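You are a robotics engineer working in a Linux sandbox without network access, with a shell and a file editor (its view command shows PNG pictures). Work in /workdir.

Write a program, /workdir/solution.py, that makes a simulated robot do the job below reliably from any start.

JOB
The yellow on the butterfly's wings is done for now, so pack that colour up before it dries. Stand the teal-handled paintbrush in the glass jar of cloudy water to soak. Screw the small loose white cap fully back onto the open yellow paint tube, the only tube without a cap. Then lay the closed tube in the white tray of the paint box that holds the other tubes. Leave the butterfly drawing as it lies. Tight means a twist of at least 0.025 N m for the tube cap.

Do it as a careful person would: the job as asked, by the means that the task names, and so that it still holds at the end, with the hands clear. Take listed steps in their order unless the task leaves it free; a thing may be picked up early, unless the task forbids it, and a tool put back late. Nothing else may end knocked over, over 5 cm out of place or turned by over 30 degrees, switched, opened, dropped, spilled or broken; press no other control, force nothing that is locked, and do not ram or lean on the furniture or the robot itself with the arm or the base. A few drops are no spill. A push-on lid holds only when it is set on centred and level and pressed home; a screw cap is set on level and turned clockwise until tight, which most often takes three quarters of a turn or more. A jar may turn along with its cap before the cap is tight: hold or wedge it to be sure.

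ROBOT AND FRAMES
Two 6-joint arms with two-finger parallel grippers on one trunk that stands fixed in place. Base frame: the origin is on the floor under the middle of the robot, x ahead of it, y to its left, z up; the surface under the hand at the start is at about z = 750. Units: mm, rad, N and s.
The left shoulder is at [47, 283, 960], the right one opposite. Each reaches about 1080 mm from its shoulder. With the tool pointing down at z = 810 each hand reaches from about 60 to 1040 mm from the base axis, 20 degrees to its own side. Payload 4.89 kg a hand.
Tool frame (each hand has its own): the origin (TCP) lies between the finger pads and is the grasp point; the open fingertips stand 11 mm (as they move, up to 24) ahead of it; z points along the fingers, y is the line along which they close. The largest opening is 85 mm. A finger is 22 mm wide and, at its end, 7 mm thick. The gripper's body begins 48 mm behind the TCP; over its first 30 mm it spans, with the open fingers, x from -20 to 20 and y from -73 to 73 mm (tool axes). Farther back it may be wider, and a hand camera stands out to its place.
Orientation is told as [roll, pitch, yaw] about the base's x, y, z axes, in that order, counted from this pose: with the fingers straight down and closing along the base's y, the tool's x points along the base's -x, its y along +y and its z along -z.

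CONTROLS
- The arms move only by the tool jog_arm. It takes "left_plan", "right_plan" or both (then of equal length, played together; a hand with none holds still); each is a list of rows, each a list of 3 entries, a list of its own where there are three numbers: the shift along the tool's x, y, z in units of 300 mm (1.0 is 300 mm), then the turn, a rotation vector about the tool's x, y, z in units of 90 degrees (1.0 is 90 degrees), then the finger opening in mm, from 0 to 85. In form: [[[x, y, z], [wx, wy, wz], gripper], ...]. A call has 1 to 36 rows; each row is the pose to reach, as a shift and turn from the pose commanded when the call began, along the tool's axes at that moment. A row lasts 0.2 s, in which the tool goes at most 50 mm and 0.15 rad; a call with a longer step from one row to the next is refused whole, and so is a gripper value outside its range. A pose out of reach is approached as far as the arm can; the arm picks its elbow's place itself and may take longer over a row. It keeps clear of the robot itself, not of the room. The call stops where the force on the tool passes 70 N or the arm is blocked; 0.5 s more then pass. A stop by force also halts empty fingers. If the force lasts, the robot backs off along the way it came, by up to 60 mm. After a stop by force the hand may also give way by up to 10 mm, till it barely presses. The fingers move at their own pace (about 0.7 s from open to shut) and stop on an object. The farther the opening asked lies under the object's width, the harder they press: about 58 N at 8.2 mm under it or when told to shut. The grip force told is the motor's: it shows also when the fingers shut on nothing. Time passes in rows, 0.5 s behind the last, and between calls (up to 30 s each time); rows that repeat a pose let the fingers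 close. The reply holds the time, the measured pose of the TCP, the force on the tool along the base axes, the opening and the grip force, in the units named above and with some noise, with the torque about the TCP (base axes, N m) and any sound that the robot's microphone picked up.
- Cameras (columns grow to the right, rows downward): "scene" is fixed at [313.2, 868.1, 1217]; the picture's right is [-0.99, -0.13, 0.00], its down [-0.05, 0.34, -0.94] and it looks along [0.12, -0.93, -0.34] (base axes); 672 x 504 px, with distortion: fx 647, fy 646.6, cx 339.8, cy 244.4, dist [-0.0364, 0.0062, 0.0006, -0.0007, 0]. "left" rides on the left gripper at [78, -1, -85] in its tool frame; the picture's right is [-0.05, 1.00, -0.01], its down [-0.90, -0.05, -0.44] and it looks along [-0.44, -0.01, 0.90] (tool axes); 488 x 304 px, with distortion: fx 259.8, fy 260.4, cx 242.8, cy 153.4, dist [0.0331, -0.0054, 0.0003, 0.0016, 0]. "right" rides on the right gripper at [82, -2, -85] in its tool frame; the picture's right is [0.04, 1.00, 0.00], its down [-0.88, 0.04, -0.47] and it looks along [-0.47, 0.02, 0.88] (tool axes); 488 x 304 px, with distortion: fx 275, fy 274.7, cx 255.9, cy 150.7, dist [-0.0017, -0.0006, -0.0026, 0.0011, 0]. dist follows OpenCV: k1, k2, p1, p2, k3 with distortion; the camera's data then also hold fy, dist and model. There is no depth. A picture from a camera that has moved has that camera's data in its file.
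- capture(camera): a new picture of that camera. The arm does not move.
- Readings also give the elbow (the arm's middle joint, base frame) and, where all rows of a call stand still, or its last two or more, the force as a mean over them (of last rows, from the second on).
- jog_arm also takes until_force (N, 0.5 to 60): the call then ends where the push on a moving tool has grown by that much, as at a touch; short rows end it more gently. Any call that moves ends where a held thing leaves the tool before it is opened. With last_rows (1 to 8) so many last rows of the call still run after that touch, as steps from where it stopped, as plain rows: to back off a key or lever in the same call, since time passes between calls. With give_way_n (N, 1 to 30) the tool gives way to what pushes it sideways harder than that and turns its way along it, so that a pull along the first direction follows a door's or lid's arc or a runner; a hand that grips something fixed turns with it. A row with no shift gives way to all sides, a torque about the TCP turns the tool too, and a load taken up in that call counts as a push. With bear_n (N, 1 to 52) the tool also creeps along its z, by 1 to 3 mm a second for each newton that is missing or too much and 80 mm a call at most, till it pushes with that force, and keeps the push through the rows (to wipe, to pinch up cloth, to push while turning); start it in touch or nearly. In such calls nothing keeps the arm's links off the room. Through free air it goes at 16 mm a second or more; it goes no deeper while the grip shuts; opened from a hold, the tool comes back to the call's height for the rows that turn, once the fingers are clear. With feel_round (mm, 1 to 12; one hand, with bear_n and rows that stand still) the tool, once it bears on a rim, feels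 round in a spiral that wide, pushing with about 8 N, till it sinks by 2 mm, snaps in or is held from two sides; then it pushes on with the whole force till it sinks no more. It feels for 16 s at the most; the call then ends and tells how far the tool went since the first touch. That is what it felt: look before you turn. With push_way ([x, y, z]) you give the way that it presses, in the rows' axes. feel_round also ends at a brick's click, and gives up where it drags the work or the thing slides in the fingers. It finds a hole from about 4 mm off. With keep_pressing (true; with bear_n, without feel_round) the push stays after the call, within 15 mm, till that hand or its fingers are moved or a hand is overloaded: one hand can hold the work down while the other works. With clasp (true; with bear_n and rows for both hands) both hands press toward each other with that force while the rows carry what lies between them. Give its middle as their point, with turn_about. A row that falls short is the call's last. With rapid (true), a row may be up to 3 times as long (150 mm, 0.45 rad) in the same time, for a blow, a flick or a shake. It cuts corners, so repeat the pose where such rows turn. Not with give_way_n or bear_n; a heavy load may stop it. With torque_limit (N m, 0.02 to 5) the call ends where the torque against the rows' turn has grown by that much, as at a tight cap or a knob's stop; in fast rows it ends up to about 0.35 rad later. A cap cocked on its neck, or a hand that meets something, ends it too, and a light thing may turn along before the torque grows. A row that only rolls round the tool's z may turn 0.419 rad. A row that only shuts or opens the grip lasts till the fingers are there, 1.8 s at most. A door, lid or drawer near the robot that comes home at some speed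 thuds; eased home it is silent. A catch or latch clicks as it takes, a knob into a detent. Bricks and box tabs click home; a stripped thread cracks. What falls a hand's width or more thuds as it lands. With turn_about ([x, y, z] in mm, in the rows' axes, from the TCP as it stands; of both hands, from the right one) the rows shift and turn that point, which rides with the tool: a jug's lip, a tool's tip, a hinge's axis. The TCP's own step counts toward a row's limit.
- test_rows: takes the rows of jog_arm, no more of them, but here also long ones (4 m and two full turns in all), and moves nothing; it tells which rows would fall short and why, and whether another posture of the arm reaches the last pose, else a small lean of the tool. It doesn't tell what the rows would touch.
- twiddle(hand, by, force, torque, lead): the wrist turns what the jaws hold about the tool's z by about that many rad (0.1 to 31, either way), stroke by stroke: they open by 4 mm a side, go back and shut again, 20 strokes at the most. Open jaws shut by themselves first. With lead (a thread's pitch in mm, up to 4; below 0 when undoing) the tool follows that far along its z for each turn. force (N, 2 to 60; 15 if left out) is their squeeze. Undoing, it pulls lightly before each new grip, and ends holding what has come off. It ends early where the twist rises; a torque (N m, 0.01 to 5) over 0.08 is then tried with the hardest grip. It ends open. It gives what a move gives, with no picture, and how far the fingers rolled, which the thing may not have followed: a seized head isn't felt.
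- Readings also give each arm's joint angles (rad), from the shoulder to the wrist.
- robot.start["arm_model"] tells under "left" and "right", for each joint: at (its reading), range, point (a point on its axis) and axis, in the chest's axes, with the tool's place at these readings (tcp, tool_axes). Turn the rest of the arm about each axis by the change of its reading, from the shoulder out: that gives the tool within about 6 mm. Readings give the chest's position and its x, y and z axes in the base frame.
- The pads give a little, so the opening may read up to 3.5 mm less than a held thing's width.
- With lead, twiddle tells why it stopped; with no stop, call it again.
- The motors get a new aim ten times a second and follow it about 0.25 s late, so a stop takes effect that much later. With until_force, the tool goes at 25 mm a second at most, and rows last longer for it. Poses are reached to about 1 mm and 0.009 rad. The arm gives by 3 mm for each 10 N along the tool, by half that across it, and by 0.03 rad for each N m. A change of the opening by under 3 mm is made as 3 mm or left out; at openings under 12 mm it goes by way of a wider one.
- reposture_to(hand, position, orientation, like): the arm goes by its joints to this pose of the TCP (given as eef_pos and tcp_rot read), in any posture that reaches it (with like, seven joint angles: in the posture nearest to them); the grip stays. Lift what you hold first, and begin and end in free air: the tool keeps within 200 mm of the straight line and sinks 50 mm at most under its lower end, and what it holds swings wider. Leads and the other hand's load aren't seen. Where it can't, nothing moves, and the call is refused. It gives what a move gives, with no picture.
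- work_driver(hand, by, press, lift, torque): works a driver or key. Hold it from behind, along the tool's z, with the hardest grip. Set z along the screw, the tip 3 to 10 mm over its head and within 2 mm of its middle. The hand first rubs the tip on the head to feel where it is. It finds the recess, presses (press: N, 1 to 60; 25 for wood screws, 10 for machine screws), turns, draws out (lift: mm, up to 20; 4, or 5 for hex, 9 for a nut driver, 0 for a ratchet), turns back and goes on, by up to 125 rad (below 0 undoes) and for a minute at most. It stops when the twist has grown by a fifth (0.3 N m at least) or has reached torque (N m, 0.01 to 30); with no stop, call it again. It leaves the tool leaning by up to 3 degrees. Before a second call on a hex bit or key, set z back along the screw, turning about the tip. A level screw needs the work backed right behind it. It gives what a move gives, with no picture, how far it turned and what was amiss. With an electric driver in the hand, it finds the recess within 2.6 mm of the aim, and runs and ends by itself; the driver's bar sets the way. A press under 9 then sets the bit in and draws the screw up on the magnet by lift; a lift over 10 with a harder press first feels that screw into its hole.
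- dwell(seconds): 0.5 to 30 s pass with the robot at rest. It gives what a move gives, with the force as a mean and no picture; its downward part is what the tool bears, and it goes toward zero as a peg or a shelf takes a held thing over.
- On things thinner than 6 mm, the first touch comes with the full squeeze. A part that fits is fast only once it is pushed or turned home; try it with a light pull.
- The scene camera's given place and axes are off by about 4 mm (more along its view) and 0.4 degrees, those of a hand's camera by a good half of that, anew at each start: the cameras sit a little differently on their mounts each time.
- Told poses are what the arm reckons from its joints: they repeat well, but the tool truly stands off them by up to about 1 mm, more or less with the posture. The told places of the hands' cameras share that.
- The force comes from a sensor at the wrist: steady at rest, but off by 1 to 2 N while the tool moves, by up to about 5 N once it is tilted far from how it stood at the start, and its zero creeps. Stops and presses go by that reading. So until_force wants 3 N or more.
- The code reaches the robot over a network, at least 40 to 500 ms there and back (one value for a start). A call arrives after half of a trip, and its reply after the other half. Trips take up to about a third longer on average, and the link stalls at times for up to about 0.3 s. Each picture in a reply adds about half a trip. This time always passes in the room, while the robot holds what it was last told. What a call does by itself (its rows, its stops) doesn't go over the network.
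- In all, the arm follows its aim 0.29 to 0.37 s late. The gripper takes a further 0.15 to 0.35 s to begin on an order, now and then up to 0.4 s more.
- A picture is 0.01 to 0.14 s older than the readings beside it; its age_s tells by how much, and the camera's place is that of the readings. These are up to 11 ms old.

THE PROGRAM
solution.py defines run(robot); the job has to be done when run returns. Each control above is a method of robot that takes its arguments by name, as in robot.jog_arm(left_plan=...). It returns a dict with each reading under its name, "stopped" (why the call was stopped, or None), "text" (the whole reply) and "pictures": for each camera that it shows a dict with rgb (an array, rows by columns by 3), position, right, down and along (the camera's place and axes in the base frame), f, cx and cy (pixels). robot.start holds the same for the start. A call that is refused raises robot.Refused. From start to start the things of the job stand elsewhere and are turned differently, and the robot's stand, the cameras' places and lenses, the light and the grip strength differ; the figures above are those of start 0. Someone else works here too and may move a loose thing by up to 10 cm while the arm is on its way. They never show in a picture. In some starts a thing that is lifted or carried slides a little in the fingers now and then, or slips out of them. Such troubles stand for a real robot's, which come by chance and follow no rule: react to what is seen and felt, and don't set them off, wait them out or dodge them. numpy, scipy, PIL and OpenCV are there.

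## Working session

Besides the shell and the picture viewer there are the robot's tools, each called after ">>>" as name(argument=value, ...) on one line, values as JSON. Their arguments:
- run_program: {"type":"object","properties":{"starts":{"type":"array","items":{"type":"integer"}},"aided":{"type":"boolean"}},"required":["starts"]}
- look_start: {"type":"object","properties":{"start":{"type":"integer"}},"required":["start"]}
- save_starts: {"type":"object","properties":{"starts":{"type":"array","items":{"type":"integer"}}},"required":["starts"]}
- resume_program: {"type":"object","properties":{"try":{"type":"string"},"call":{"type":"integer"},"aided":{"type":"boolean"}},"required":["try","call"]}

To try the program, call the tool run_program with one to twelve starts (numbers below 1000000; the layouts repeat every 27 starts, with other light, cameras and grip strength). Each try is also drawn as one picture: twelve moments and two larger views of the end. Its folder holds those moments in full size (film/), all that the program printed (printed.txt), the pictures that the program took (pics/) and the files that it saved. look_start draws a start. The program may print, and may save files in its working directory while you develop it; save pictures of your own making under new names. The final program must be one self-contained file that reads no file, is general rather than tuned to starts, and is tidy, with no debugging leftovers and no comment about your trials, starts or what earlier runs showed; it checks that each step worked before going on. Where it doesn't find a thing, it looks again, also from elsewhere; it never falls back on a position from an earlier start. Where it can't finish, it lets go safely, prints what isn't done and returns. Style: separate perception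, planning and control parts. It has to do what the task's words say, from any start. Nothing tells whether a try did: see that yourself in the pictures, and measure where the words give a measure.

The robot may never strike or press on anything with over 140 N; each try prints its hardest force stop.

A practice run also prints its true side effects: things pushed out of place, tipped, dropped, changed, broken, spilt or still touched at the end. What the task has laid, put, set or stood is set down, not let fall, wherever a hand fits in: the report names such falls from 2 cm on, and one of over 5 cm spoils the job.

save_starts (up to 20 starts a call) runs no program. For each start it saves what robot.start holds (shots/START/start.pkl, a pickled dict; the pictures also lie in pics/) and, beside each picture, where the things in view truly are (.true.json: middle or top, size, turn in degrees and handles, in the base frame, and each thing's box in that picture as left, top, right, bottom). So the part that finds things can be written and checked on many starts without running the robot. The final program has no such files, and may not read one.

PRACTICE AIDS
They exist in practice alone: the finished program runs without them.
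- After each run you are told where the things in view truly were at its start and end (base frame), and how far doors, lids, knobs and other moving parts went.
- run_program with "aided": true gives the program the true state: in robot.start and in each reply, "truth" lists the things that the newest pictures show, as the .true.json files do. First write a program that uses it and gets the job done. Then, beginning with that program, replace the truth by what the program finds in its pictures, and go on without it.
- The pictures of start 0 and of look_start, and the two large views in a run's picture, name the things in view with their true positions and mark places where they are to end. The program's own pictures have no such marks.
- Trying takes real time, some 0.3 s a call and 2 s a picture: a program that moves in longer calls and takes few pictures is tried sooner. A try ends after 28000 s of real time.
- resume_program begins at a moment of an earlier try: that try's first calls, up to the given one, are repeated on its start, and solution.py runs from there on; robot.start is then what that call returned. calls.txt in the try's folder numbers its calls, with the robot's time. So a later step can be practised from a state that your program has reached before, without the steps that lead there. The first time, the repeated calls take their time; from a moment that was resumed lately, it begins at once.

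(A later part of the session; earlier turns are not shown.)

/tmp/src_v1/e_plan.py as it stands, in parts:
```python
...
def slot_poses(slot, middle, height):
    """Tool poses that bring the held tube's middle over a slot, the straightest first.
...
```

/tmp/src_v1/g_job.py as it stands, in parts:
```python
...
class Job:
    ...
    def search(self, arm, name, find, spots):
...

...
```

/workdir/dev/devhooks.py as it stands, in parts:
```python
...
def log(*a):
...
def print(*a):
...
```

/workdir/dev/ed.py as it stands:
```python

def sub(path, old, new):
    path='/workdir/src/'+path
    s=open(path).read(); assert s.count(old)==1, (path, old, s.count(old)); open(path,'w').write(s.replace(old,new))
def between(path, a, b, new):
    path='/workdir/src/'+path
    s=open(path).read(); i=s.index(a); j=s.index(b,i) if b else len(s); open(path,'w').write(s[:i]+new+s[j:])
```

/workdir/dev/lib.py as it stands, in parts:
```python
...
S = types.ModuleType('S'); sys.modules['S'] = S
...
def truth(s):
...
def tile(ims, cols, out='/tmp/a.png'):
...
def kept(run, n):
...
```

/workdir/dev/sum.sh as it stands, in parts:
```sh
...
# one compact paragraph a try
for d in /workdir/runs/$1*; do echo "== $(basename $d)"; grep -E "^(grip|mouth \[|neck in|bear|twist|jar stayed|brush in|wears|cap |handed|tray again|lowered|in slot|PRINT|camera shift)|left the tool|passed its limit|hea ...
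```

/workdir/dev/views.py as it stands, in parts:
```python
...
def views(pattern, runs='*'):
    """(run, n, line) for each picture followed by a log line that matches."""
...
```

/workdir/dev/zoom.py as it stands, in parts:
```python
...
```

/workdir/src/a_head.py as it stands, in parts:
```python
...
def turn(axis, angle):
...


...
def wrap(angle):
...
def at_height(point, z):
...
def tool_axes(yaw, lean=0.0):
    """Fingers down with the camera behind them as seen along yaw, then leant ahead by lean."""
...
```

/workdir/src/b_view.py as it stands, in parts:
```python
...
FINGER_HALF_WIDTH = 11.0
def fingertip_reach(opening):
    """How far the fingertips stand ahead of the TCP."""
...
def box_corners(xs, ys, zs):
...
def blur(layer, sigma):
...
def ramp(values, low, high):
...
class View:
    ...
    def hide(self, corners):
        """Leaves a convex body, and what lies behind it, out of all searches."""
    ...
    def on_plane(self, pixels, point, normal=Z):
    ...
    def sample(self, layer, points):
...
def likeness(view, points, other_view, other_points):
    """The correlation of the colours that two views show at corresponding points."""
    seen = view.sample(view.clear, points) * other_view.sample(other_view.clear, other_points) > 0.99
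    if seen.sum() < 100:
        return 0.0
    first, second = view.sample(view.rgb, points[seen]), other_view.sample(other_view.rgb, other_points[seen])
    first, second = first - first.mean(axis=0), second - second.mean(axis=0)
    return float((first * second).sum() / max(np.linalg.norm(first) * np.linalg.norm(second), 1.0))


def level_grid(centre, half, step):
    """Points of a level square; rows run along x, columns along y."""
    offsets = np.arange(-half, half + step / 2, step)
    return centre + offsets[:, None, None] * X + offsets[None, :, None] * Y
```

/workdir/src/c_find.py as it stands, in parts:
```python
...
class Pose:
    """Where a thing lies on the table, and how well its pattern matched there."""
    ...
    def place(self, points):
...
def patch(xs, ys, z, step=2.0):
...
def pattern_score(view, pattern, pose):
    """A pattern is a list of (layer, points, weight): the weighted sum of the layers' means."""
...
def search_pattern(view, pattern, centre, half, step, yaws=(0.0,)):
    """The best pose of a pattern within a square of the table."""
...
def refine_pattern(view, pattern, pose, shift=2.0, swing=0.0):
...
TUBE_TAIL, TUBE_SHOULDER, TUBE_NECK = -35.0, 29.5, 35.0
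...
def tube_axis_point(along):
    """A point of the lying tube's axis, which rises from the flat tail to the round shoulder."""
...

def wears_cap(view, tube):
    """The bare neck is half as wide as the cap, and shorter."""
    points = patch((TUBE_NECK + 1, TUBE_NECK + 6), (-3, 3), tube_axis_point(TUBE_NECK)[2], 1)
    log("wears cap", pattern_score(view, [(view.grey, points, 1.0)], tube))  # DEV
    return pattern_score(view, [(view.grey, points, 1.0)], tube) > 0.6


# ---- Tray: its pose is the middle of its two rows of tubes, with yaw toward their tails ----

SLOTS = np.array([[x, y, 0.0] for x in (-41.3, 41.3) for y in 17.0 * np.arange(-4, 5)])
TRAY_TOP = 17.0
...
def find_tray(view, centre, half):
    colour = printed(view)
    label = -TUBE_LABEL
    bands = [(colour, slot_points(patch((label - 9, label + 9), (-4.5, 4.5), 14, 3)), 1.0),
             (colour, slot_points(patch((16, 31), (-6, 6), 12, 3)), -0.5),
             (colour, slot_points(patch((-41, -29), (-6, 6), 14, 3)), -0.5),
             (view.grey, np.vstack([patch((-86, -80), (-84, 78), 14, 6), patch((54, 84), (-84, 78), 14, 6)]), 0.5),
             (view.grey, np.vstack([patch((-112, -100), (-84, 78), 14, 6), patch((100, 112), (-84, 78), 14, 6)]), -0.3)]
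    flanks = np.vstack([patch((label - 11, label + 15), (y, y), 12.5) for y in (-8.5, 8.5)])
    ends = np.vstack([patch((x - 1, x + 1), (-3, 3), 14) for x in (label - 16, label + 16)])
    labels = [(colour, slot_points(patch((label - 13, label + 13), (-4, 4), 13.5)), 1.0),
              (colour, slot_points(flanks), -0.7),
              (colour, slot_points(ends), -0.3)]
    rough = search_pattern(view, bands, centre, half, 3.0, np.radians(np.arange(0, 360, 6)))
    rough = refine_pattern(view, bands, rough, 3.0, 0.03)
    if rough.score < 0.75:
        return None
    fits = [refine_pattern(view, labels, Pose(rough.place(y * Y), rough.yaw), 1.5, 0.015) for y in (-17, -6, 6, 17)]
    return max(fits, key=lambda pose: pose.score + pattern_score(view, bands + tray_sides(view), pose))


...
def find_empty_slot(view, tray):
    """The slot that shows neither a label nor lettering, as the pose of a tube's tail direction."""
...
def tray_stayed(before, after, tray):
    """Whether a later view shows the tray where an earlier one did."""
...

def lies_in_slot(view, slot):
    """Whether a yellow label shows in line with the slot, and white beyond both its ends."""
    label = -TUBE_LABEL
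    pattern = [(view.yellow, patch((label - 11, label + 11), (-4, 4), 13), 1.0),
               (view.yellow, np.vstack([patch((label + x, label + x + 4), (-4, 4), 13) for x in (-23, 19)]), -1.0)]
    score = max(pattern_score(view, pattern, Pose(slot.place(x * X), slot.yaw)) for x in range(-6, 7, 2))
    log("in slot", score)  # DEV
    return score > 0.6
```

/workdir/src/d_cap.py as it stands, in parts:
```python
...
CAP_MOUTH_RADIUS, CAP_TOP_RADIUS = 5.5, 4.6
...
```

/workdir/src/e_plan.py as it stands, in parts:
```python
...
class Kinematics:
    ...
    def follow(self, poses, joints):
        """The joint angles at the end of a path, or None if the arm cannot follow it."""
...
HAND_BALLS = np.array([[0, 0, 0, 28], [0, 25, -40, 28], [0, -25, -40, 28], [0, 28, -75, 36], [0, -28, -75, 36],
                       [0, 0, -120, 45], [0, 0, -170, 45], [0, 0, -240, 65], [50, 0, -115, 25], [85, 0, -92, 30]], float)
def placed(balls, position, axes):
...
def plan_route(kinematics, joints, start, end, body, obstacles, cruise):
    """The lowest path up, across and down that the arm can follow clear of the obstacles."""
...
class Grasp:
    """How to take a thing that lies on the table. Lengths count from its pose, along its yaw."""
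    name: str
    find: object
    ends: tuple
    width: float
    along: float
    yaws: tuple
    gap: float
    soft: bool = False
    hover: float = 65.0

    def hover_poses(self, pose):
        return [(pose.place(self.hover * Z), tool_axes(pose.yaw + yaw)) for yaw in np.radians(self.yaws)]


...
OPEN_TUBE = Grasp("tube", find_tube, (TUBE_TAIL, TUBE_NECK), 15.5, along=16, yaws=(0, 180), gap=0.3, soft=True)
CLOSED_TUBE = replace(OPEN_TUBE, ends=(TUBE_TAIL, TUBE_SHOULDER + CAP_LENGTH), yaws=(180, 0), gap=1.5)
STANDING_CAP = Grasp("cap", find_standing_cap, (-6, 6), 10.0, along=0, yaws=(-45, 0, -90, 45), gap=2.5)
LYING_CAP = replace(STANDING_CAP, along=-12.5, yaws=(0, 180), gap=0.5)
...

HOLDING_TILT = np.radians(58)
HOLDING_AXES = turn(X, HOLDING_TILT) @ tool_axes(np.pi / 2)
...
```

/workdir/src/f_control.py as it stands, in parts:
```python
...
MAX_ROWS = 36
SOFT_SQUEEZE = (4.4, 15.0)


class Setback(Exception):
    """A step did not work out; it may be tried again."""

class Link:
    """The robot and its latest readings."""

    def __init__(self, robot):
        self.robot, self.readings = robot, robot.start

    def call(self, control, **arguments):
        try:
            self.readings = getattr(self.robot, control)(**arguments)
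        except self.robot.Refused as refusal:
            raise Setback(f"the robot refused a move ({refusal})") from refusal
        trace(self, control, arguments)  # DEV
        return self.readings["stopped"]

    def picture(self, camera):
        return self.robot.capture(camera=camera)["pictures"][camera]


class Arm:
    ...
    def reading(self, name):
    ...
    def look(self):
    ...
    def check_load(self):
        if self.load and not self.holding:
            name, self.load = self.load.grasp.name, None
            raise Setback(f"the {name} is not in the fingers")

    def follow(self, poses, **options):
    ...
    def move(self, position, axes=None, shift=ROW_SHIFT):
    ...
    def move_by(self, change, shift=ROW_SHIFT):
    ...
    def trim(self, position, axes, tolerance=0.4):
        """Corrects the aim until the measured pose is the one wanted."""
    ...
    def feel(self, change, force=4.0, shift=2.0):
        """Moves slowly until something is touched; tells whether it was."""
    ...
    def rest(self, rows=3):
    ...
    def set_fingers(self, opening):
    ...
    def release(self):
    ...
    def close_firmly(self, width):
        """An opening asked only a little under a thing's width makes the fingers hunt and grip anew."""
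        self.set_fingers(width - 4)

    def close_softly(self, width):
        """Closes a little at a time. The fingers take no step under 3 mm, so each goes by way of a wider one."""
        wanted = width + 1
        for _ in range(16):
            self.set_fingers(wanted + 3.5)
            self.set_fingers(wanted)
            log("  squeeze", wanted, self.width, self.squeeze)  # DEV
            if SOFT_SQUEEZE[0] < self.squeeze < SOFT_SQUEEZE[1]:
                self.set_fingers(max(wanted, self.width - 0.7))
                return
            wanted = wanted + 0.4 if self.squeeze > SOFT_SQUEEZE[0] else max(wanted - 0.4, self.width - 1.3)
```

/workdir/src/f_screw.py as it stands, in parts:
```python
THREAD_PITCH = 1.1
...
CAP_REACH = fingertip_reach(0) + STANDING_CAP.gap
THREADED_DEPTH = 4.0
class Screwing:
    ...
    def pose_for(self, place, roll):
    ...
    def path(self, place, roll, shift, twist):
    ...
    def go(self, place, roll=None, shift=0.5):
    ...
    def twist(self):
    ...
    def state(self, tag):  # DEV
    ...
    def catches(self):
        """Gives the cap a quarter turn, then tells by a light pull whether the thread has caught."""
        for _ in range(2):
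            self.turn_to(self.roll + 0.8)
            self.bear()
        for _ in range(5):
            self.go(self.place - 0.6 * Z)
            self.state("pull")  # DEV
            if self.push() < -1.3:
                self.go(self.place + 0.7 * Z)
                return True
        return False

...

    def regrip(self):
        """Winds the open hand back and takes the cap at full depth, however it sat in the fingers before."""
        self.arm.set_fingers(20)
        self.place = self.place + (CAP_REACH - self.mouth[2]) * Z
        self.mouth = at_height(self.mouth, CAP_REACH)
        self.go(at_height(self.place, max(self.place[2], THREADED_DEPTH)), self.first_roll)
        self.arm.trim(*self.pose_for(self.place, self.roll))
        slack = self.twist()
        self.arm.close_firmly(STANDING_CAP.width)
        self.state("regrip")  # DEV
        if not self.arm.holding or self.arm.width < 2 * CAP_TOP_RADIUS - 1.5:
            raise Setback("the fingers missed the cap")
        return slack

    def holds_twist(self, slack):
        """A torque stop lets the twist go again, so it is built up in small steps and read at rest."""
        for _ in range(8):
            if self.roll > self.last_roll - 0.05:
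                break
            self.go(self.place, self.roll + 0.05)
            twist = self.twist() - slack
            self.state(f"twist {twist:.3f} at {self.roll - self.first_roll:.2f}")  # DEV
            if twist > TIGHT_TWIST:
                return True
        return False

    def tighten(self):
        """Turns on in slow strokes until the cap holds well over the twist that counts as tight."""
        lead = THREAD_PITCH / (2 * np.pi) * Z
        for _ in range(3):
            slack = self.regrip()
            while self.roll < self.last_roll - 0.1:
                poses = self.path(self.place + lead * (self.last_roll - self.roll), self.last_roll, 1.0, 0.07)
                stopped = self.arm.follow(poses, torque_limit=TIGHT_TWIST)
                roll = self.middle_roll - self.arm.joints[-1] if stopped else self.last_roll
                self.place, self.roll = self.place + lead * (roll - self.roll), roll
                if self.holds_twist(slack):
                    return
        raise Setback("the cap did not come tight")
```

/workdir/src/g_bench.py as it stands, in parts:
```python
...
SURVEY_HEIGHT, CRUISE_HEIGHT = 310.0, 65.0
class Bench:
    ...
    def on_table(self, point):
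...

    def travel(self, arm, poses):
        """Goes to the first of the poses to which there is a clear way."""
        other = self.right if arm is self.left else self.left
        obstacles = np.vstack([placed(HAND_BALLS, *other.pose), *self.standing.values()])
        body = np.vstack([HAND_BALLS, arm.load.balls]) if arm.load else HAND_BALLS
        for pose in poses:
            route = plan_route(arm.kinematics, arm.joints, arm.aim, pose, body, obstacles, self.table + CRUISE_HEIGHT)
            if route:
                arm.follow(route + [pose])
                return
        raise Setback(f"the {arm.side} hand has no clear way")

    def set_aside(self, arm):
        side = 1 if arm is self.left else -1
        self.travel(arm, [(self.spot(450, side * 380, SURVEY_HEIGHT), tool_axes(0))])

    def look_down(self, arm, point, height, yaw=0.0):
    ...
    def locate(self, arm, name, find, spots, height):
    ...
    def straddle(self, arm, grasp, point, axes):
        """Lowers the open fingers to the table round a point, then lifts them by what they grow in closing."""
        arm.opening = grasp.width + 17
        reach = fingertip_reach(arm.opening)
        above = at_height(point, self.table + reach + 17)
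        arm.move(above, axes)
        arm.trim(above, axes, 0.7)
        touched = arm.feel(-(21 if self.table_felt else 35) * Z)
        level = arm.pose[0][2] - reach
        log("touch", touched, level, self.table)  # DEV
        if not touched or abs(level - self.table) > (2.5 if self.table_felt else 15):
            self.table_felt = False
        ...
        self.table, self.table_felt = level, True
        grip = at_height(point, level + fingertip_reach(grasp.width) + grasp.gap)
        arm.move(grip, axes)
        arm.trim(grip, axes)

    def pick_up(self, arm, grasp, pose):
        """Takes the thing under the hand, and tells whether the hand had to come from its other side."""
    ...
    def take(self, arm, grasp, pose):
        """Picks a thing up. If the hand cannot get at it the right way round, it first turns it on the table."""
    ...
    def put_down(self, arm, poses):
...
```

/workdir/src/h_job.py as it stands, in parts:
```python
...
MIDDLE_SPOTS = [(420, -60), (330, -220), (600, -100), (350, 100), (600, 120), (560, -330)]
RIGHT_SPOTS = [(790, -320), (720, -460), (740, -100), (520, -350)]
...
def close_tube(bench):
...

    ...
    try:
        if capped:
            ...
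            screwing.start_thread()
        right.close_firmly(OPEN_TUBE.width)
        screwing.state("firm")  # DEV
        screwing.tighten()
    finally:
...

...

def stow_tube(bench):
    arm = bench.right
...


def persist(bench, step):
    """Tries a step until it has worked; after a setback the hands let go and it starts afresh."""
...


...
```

```bash
cd /workdir && cat > dev/ev_tray.py <<'EOF'
import sys; sys.path.insert(0,'/workdir/dev')
from lib import *; from views import *
seen=set()
for run,n,l in views(r'close tray <',sys.argv[1]):
    if run in seen: continue
    seen.add(run)
    m=re.search(r'<\[(.*)\] (.*)d s=(.*)>',l); p=S.Pose(np.array(eval(m[1])),np.radians(float(m[2])))
    t=truth(int(run.split('start')[1]))['moulded tube tray']
    yaw=np.radians(t['turn']+90)
    v=kept(run,n); q=S.find_tray(v,p.point,130); sl=S.find_empty_slot(v,q)
    f=lambda p:f"{(S.turn(S.Z,yaw).T@(p.point-t['middle']))[:2].round(1)} {np.degrees(S.wrap(p.yaw-yaw)):.1f}"
    print(run,n,f(q),round(q.score,2),'slot',f(sl) if sl else None)
EOF
python3 -c "
import json;print([t for t in json.load(open('/workdir/shots/3/pics/000_right.true.json'))['things'] if 'tray' in t['name'] or 'palette' in t['name'] or 'box' in t['name'] or 'dish' in t['name']])"; python3 dev/ev_tray.py '0[12]*'
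```

```text
[{'name': 'moulded tube tray', 'centre': [909.0, -207.0, 763.0], 'size': [169.0, 172.0, 12.0], 'yaw': -86.0, 'tilt': 0, 'foot_top_z': [756.0, 769.0], 'box': [178, 216, 254, 271]}, {'name': 'paint-stained palette', 'centre': [707.0, -231.0, 764.0], 'size': [189.0, 189.0, 17.0], 'yaw': -79.0, 'tilt': 0, 'foot_top_z': [755.0, 773.0], 'box': [157, 130, 246, 210]}]Traceback (most recent call last):
  File "/workdir/dev/ev_tray.py", line 9, in <module>
    yaw=np.radians(t['turn']+90)
                   ~^^^^^^^^
KeyError: 'turn'
```

```bash
cd /workdir && sed -i "s/t\['turn'\]/t['yaw']/; s/t\['middle'\]/t['centre']/; s/\['moulded tube tray'\]/.get('moulded tube tray')\n    if not t: continue/" dev/ev_tray.py; python3 dev/ev_tray.py '0[12]*'
```

```text
020_start2 339 [1.  4.5] -0.2 0.36 slot [42.6 72.3] -0.2
020_start4 224 [0.7 3.9] -0.1 0.38 slot [42.2 71.8] -0.1
020_start5 187 [0.5 4. ] -0.4 0.34 slot [42.3 71.7] -0.4
020_start7 247 [-0.7  6. ] -3.6 0.27 slot [44.8 71.3] -3.6
021_start1 242 [-0.8  4.6] -0.1 0.34 slot [40.7 72.5] -0.1
021_start10 190 [-0.6  3.4] 0.2 0.39 slot [40.4 71.6] 0.2
021_start11 218 [1.5 5. ] -0.7 0.39 slot [43.6 72.5] -0.7
021_start12 209 [ 1.3 -3.7] 1.2 0.2 slot [41.1 65.1] 1.2
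021_start13 242 [1.  4.9] 0.2 0.35 slot [42.1 73.1] 0.2
021_start3 169 [ 2.4 -5.5] 0.5 0.2 slot [43.1 62.8] 0.5
021_start8 181 [-0.3  3.9] 0.2 0.36 slot [40.7 72. ] 0.2
021_start9 438 [2.  3.6] 0.0 0.36 slot [43.2 71.6] 0.0
```

```bash
cd /workdir && cat > /tmp/e.py <<'EOF'
import sys; sys.path.insert(0,'/workdir/dev')
from ed import *
sub('c_find.py','''    fits = [refine_pattern(view, labels, Pose(rough.place(y * Y), rough.yaw), 1.5, 0.015) for y in (-17, -6, 6, 17)]
''','''    near = max((Pose(rough.place(y * Y), rough.yaw + swing) for y in range(-8, 9, 2) for swing in np.radians(range(-8, 9))),
               key=lambda pose: pattern_score(view, labels, pose))
    fits = [refine_pattern(view, labels, Pose(near.place(slots * SLOT_PITCH * Y), near.yaw), 1.5, 0.015)
            for slots in (-1, 0, 1)]
''')
sub('c_find.py','''SLOTS = np.array([[x, y, 0.0] for x in (-41.3, 41.3) for y in 17.0 * np.arange(-4, 5)])''','''SLOT_PITCH = 17.0
SLOTS = np.array([[x, y, 0.0] for x in (-41.3, 41.3) for y in SLOT_PITCH * np.arange(-4, 5)])''')
between('c_find.py','def wears_cap','# ---- Tray','''def wears_cap(view, tube):
    """Whether the tube's own colour goes on beyond where its bare neck would end."""
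    body = np.median(view.sample(view.cool, tube.place(patch((-30, -10), (-6, 6), 4))))
    points = patch((TUBE_NECK + 2, TUBE_NECK + 6), (-3, 3), tube_axis_point(TUBE_NECK)[2], 1)
    log("wears cap", pattern_score(view, [(ramp(view.cool, 0.25 * body, 0.75 * body), points, 1.0)], tube))  # DEV
    return pattern_score(view, [(ramp(view.cool, 0.25 * body, 0.75 * body), points, 1.0)], tube) > 0.7


''')
EOF
python3 /tmp/e.py; time python3 dev/ev_tray.py '0[12]*'; python3 dev/zoom.py 3 1.2 021_start12:210:100,0,440,260 021_start12:261,265 021_start13:243,295,299
```

```text
020_start2 339 [1.  4.5] -0.2 0.36 slot [42.6 72.3] -0.2
020_start4 224 [0.7 3.9] -0.1 0.38 slot [42.2 71.8] -0.1
020_start5 187 [0.4 4. ] -0.4 0.34 slot [42.2 71.7] -0.4
020_start7 247 [-1.   3.9] -0.5 0.37 slot [40.9 71.5] -0.5
021_start1 242 [-0.8  4.6] -0.2 0.34 slot [40.7 72.4] -0.2
021_start10 190 [-0.7  3.4] 0.2 0.39 slot [40.4 71.5] 0.2
021_start11 218 [1.5 5. ] -0.6 0.39 slot [43.5 72.6] -0.6
021_start12 209 [-0.1  4.4] -0.0 0.38 slot [41.2 72.4] -0.0
021_start13 242 [1.  4.9] 0.2 0.35 slot [42.1 73.1] 0.2
021_start3 169 [0.7 3.3] -0.2 0.36 slot [42.3 71.1] -0.2
021_start8 181 [-0.3  3.9] 0.2 0.36 slot [40.7 72. ] 0.2
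021_start9 438 [2.  3.5] -0.0 0.36 slot [43.4 71.5] -0.0
real	0m4.721s
user	0m4.874s
sys	0m0.032s
```

View /tmp/a.png

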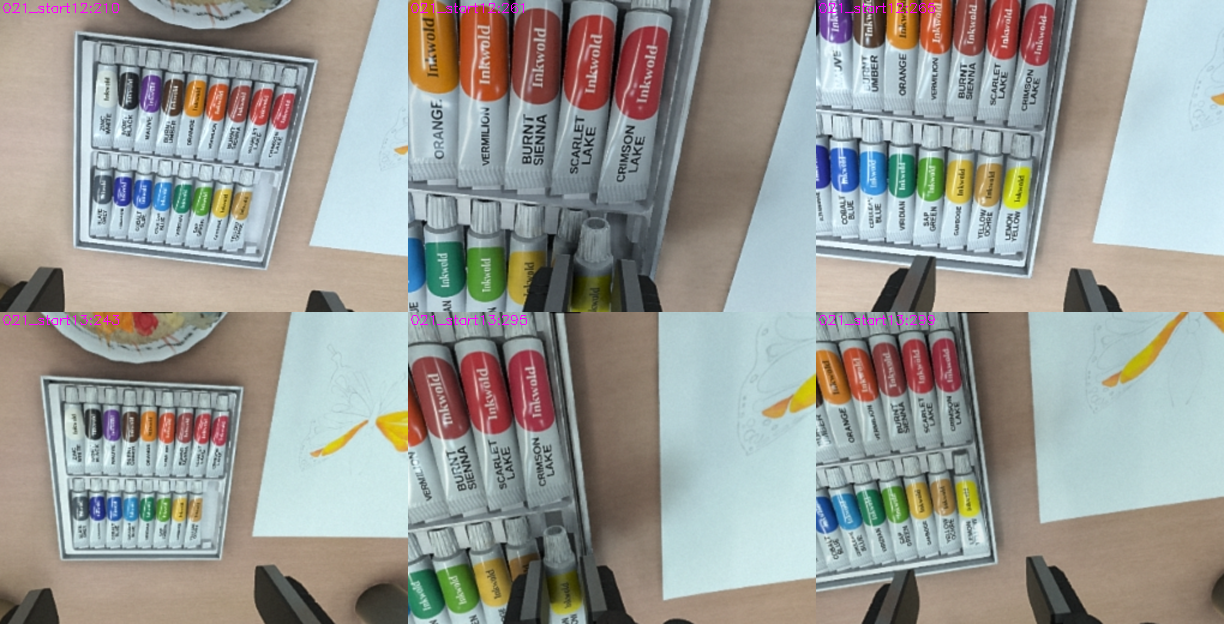

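```bash
cd /workdir && cat > /tmp/t.py <<'EOF'
import sys; sys.path.insert(0,'/workdir/dev')
from lib import *; from views import *
from S import *
def novelty(before, after, level):
    rows, columns = np.indices(after.clear.shape)
    points = after.on_plane(np.c_[columns.ravel(), rows.ravel()], level * Z).reshape(*rows.shape, 3)
    old, new = (np.log(blur(rgb, 0.8) + 12) for rgb in (before.sample(before.rgb, points), after.rgb))
    change = np.abs(new - old - np.median(new - old, axis=(0, 1))).max(axis=2)
    edges = cv2.morphologyEx(old, cv2.MORPH_GRADIENT, np.ones((3, 3), np.uint8)).max(axis=2)
    return ramp(change - 0.3 * edges, 0.02, 0.07) * (before.sample(before.clear, points) > 0.99) * after.clear
ims=[]
for run,a,b,z in [('021_start11',219,267,744),('021_start11',216,264,744)]+[('021_start12',*[x[1] for x in views(p,'021_start12')][:2],760) for p in ('close tray','survey tray')]:
    A,B=kept(run,a),kept(run,b); print(A.position-B.position)
    ims+=[B.rgb[:,60:460],255*novelty(A,B,z+12)[:,60:460]]
tile(ims,4)
EOF
python3 /tmp/t.py
```

```text
[-0.18  0.51 -2.7 ]
[-0.28  0.01 -1.9 ]
[ 0.12 -0.39  0.09]
[-0.58  0.01  0.59]
```

View /tmp/a.png

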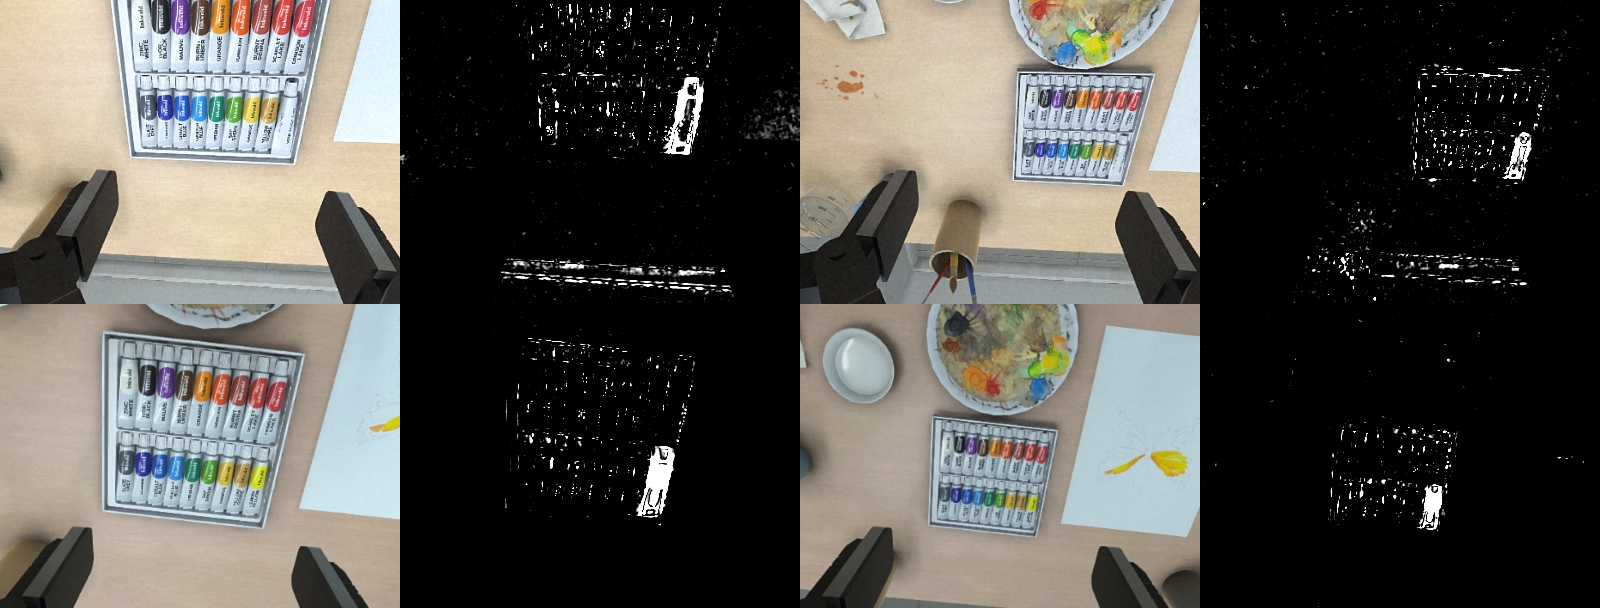

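```bash
cd /workdir && cat > /tmp/e.py <<'EOF'
import sys; sys.path.insert(0,'/workdir/dev')
from ed import *
sub('b_view.py','''def level_grid(''' if False else '''    return float((first * second).sum() / max(np.linalg.norm(first) * np.linalg.norm(second), 1.0))

''','''    return float((first * second).sum() / max(np.linalg.norm(first) * np.linalg.norm(second), 1.0))


def novelty(before, after, level):
    """Marks where a view differs from an earlier one that was taken from about the same place."""
    rows, columns = np.indices(after.clear.shape)
    points = after.on_plane(np.c_[columns.ravel(), rows.ravel()], level * Z).reshape(*rows.shape, 3)
    old, new = (np.log(blur(rgb, 0.8) + 12) for rgb in (before.sample(before.rgb, points), after.rgb))
    change = np.abs(new - old - np.median(new - old, axis=(0, 1))).max(axis=2)
    edges = cv2.morphologyEx(old, cv2.MORPH_GRADIENT, np.ones((3, 3), np.uint8)).max(axis=2)
    return ramp(change - 0.3 * edges, 0.02, 0.07) * (before.sample(before.clear, points) > 0.99)

''')
between('c_find.py','def lies_in_slot',None,'''def find_laid_tube(before, after, centre, half):
    """The closed tube on any ground, as what is new in a view. Its pose does not tell cap from tail."""
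    new = novelty(before, after, centre[2] + 10)
    around = np.vstack([patch((-44, 44), (y, y + 4), 10) for y in (-19, 15)]
                       + [patch((x, x + 10), (-10, 10), 10) for x in (-52, 42)])
    pattern = [(new, patch((-38, 38), (-8, 8), 10), 1.0), (new, around, -1.0)]
    rough = search_pattern(after, pattern, centre, half, 2.5, np.radians(np.arange(-90, 90, 10)))
    best = refine_pattern(after, pattern, rough, 2.0, 0.06)
    log("laid tube", best)  # DEV
    return best if best.score > 0.35 else None


def lies_in_slot(tube, slot):
    along, across, _ = np.abs(turn(Z, -slot.yaw) @ (tube.point - slot.point))
    log("in slot", along, across, np.sin(tube.yaw - slot.yaw))  # DEV
    return along < 10 and across < 7 and abs(np.sin(tube.yaw - slot.yaw)) < 0.17


''')
sub('e_plan.py','''    hover: float = 65.0

''','''    hover: float = 65.0
    raised: float = 0.0

''')
sub('e_plan.py','''STANDING_CAP = Grasp''','''STRAY_TUBE = replace(OPEN_TUBE, ends=(-38, 38), along=0, soft=False, hover=90, raised=25)
STANDING_CAP = Grasp''')
sub('e_plan.py','''HOLDING_TILT = np''','''def slot_poses(slot, height):
    """Tool poses with the held tube that high over its slot. The tool leans where the arm is short of reach."""
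    tips = slot.place([-CLOSED_TUBE.along - 1, 0, TRAY_TOP + height])
    leant = [(tips + FINGER_HALF_WIDTH * lean * Z, tool_axes(slot.yaw, lean)) for lean in (0, 0.07, 0.14, 0.21, 0.28)]
    return [(position - fingertip_reach(CLOSED_TUBE.width) * axes[:, 2], axes) for position, axes in leant]


HOLDING_TILT = np''')
sub('f_control.py','''SOFT_SQUEEZE = (4.4, 15.0)
''','''FINGER_STEP = 3.3
SOFT_SQUEEZE, OOZING_SQUEEZE, FIRM_SQUEEZE = 4.4, 15.0, 19.0
''')
sub('f_control.py','''class Link:''','''class Dropped(Setback):
    """What a hand held has left its fingers."""


class Link:''')
sub('f_control.py','''        if self.load and not self.holding:
            name, self.load = self.load.grasp.name, None
            raise Setback(f"the {name} is not in the fingers")
''','''        if self.load and not self.holding and self.load.grasp.soft:
            self.press_harder()
        if self.load and not self.holding:
            name, self.load = self.load.grasp.name, None
            raise Dropped(f"the {name} is not in the fingers")
''')
between('f_control.py','    def close_softly',None,'''    def press_harder(self):
        self.set_fingers(self.opening - FINGER_STEP)
        log("  harder", self.opening, self.width, self.squeeze)  # DEV

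    def close_softly(self, width):
        """Closes a little at a time. The fingers take no small step, so each goes by way of a wider opening."""
        wanted, weak_tries = width - 0.3, 0
        for _ in range(8):
            self.set_fingers(wanted + FINGER_STEP + 0.2)
            self.set_fingers(wanted)
            self.rest(6)
            log("  squeeze", wanted, self.width, self.squeeze)  # DEV
            if self.squeeze > OOZING_SQUEEZE:
                wanted += 0.4
                continue
            if self.squeeze > SOFT_SQUEEZE:
                return
            weak_tries += self.width - wanted > 1.1
            if weak_tries == 2:
                break
            wanted = np.clip(self.width - 1.3, wanted - 0.7, wanted)
        self.press_harder()


''')
between('f_screw.py','    def regrip','    def holds_twist','''    def regrip(self):
        """Winds the open hand back and takes the cap anew, however it sat before. Returns the twist without load."""
        depth = max(self.place[2] + CAP_REACH - self.mouth[2], THREADED_DEPTH)
        self.place = self.place + (CAP_REACH - self.mouth[2]) * Z
        self.mouth = at_height(self.mouth, CAP_REACH)
        for _ in range(3):
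            self.arm.set_fingers(20)
            self.go(at_height(self.place, depth), self.first_roll)
            self.arm.trim(*self.pose_for(self.place, self.roll))
            slack = self.twist()
            self.arm.close_firmly(STANDING_CAP.width)
            self.state("regrip")  # DEV
            if self.arm.width > 2 * CAP_MOUTH_RADIUS + 1.2:
                depth -= 3
            elif self.arm.width < 2 * CAP_TOP_RADIUS - 1:
                depth += 3
            else:
                return slack
        raise Setback("the fingers missed the cap")

''')
sub('f_screw.py','''        lead = THREAD_PITCH / (2 * np.pi) * Z
        for _ in range(3):
''','''        for _ in range(2):
            if self.tube_arm.squeeze < FIRM_SQUEEZE:
                self.tube_arm.press_harder()
        self.state("firm")  # DEV
        lead = THREAD_PITCH / (2 * np.pi) * Z
        for _ in range(3):
''')
sub('f_control.py','''        self.set_fingers(width - 4)
''','''        self.set_fingers(width - 4)
        self.rest(6)
''')
sub('h_job.py','''        right.close_firmly(OPEN_TUBE.width)
        screwing.state("firm")  # DEV
''','')
between('g_bench.py','        above = at_height(point, self.table + reach + 17)','        grip = at_height','''        above = at_height(point, self.table + grasp.raised + reach + 17)
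        arm.move(above, axes)
        arm.trim(above, axes, 0.7)
        leeway = 2.5 if self.table_felt else 15
        touched = arm.feel(-(grasp.raised + 19 + leeway) * Z)
        level = arm.pose[0][2] - reach
        log("touch", touched, level, self.table)  # DEV
        if not touched or abs(level - self.table) > grasp.raised + leeway:
            self.table_felt = False
            raise Setback("the fingers did not come down on the table")
        if not grasp.raised:
            self.table, self.table_felt = level, True
''')
between('h_job.py','def stow_tube','def persist','''def lay_in_slot(bench, tray, slot, overview):
    arm = bench.right
    for above, lowest in zip(slot_poses(slot, 30), slot_poses(slot, 0)):
        if bench.route(arm, lowest) and bench.route(arm, above):
            break
    bench.travel(arm, [above])
    if not tray_stayed(overview, arm.look(), tray):
        raise Setback("the tray is no longer where it was seen")
    position, axes = lowest
    arm.move(position + 10 * Z, shift=15)
    arm.trim(position + 10 * Z, axes)
    arm.feel(-10 * Z)
    log("lowered", arm.pose[0] - position, arm.width, arm.squeeze, arm.reading("force"), axes[0, 2])  # DEV
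    arm.look()  # DEV
    arm.release()
    arm.move_by(30 * Z, 10)


def trace_tube(bench, album):
    """Goes back to where pictures were taken before the tube was carried, and looks for it in them."""
    arm = bench.right
    arm.opening = 85
    for (position, axes), before in album:
        bench.travel(arm, [(position, axes)])
        tube = find_laid_tube(before, arm.look(), bench.on_table(position + 80 * X), 260)
        if tube:
            return tube
    raise Setback("the tube does not show in its slot")


def stow_tube(bench):
    arm = bench.right
    tube = bench.locate(arm, "tube", find_tube, MIDDLE_SPOTS, CLOSED_TUBE.hover)
    way = bench.look_down(arm, tube.point + [120, -80, 0], SURVEY_HEIGHT)
    way.hide(tube.place(box_corners((-50, 55), (-22, 22), (0, 15))))
    album = [(arm.aim, way)]
    tray = bench.locate(arm, "tray", find_tray, RIGHT_SPOTS, 190)
    overview = arm.look()
    album.insert(0, (arm.aim, overview))
    slot = find_empty_slot(overview, tray)
    log("slot", slot)  # DEV
    if slot is None:
        raise Setback("the tray shows no empty slot")

    bench.take(arm, CLOSED_TUBE, tube)
    home = arm.load.home
    with suppress(Dropped):
        lay_in_slot(bench, tray, slot, overview)
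    tube = trace_tube(bench, album)
    if not lies_in_slot(tube, slot):
        bench.travel(arm, STRAY_TUBE.hover_poses(tube))
        bench.pick_up(arm, STRAY_TUBE, tube)
        bench.put_down(arm, [home])
        raise Setback("the tube came to lie beside its slot")


''')
between('g_bench.py','    def travel','    def set_aside','''    def route(self, arm, pose):
        other = self.right if arm is self.left else self.left
        obstacles = np.vstack([placed(HAND_BALLS, *other.pose), *self.standing.values()])
        body = np.vstack([HAND_BALLS, arm.load.balls]) if arm.load else HAND_BALLS
        return plan_route(arm.kinematics, arm.joints, arm.aim, pose, body, obstacles, self.table + CRUISE_HEIGHT)

    def travel(self, arm, poses):
        """Goes to the first of the poses to which there is a clear way."""
        for pose in poses:
            route = self.route(arm, pose)
            if route:
                arm.follow(route + [pose])
                return
        raise Setback(f"the {arm.side} hand has no clear way")

''')
EOF
python3 /tmp/e.py && dev/build.sh && sed -i 's/|in slot|/|in slot|laid tube|  harder|/' dev/sum.sh && sed -i 's/| tr /| sed -E '"'"'s\/^(jar stayed|brush in jar|c\\[|tray ).*\/\/; s\/ <\\[[^>]*( s=[0-9.]+)>\/\\1\/'"'"' | grep . | tr /' dev/sum.sh && dev/sum.sh 021_start8
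```

```text
1640 solution.py
== 021_start8
brush 6.8/62.3;wears cap 0.34;cap upright s=0.00;tube 16.0/4.6;cap 10.0/39.1;m[0.36, 0.02, -0.41];n[-19.72, 0.75, 16.76];b2.0;b2.0;b2.2;T0.063@3.62;tube 16.0/5.2;lowered False [-0.23, 0.12, -0.02] 16.00 5.30 [0.4, 0.0, 0.0];in slot 0.81;
```

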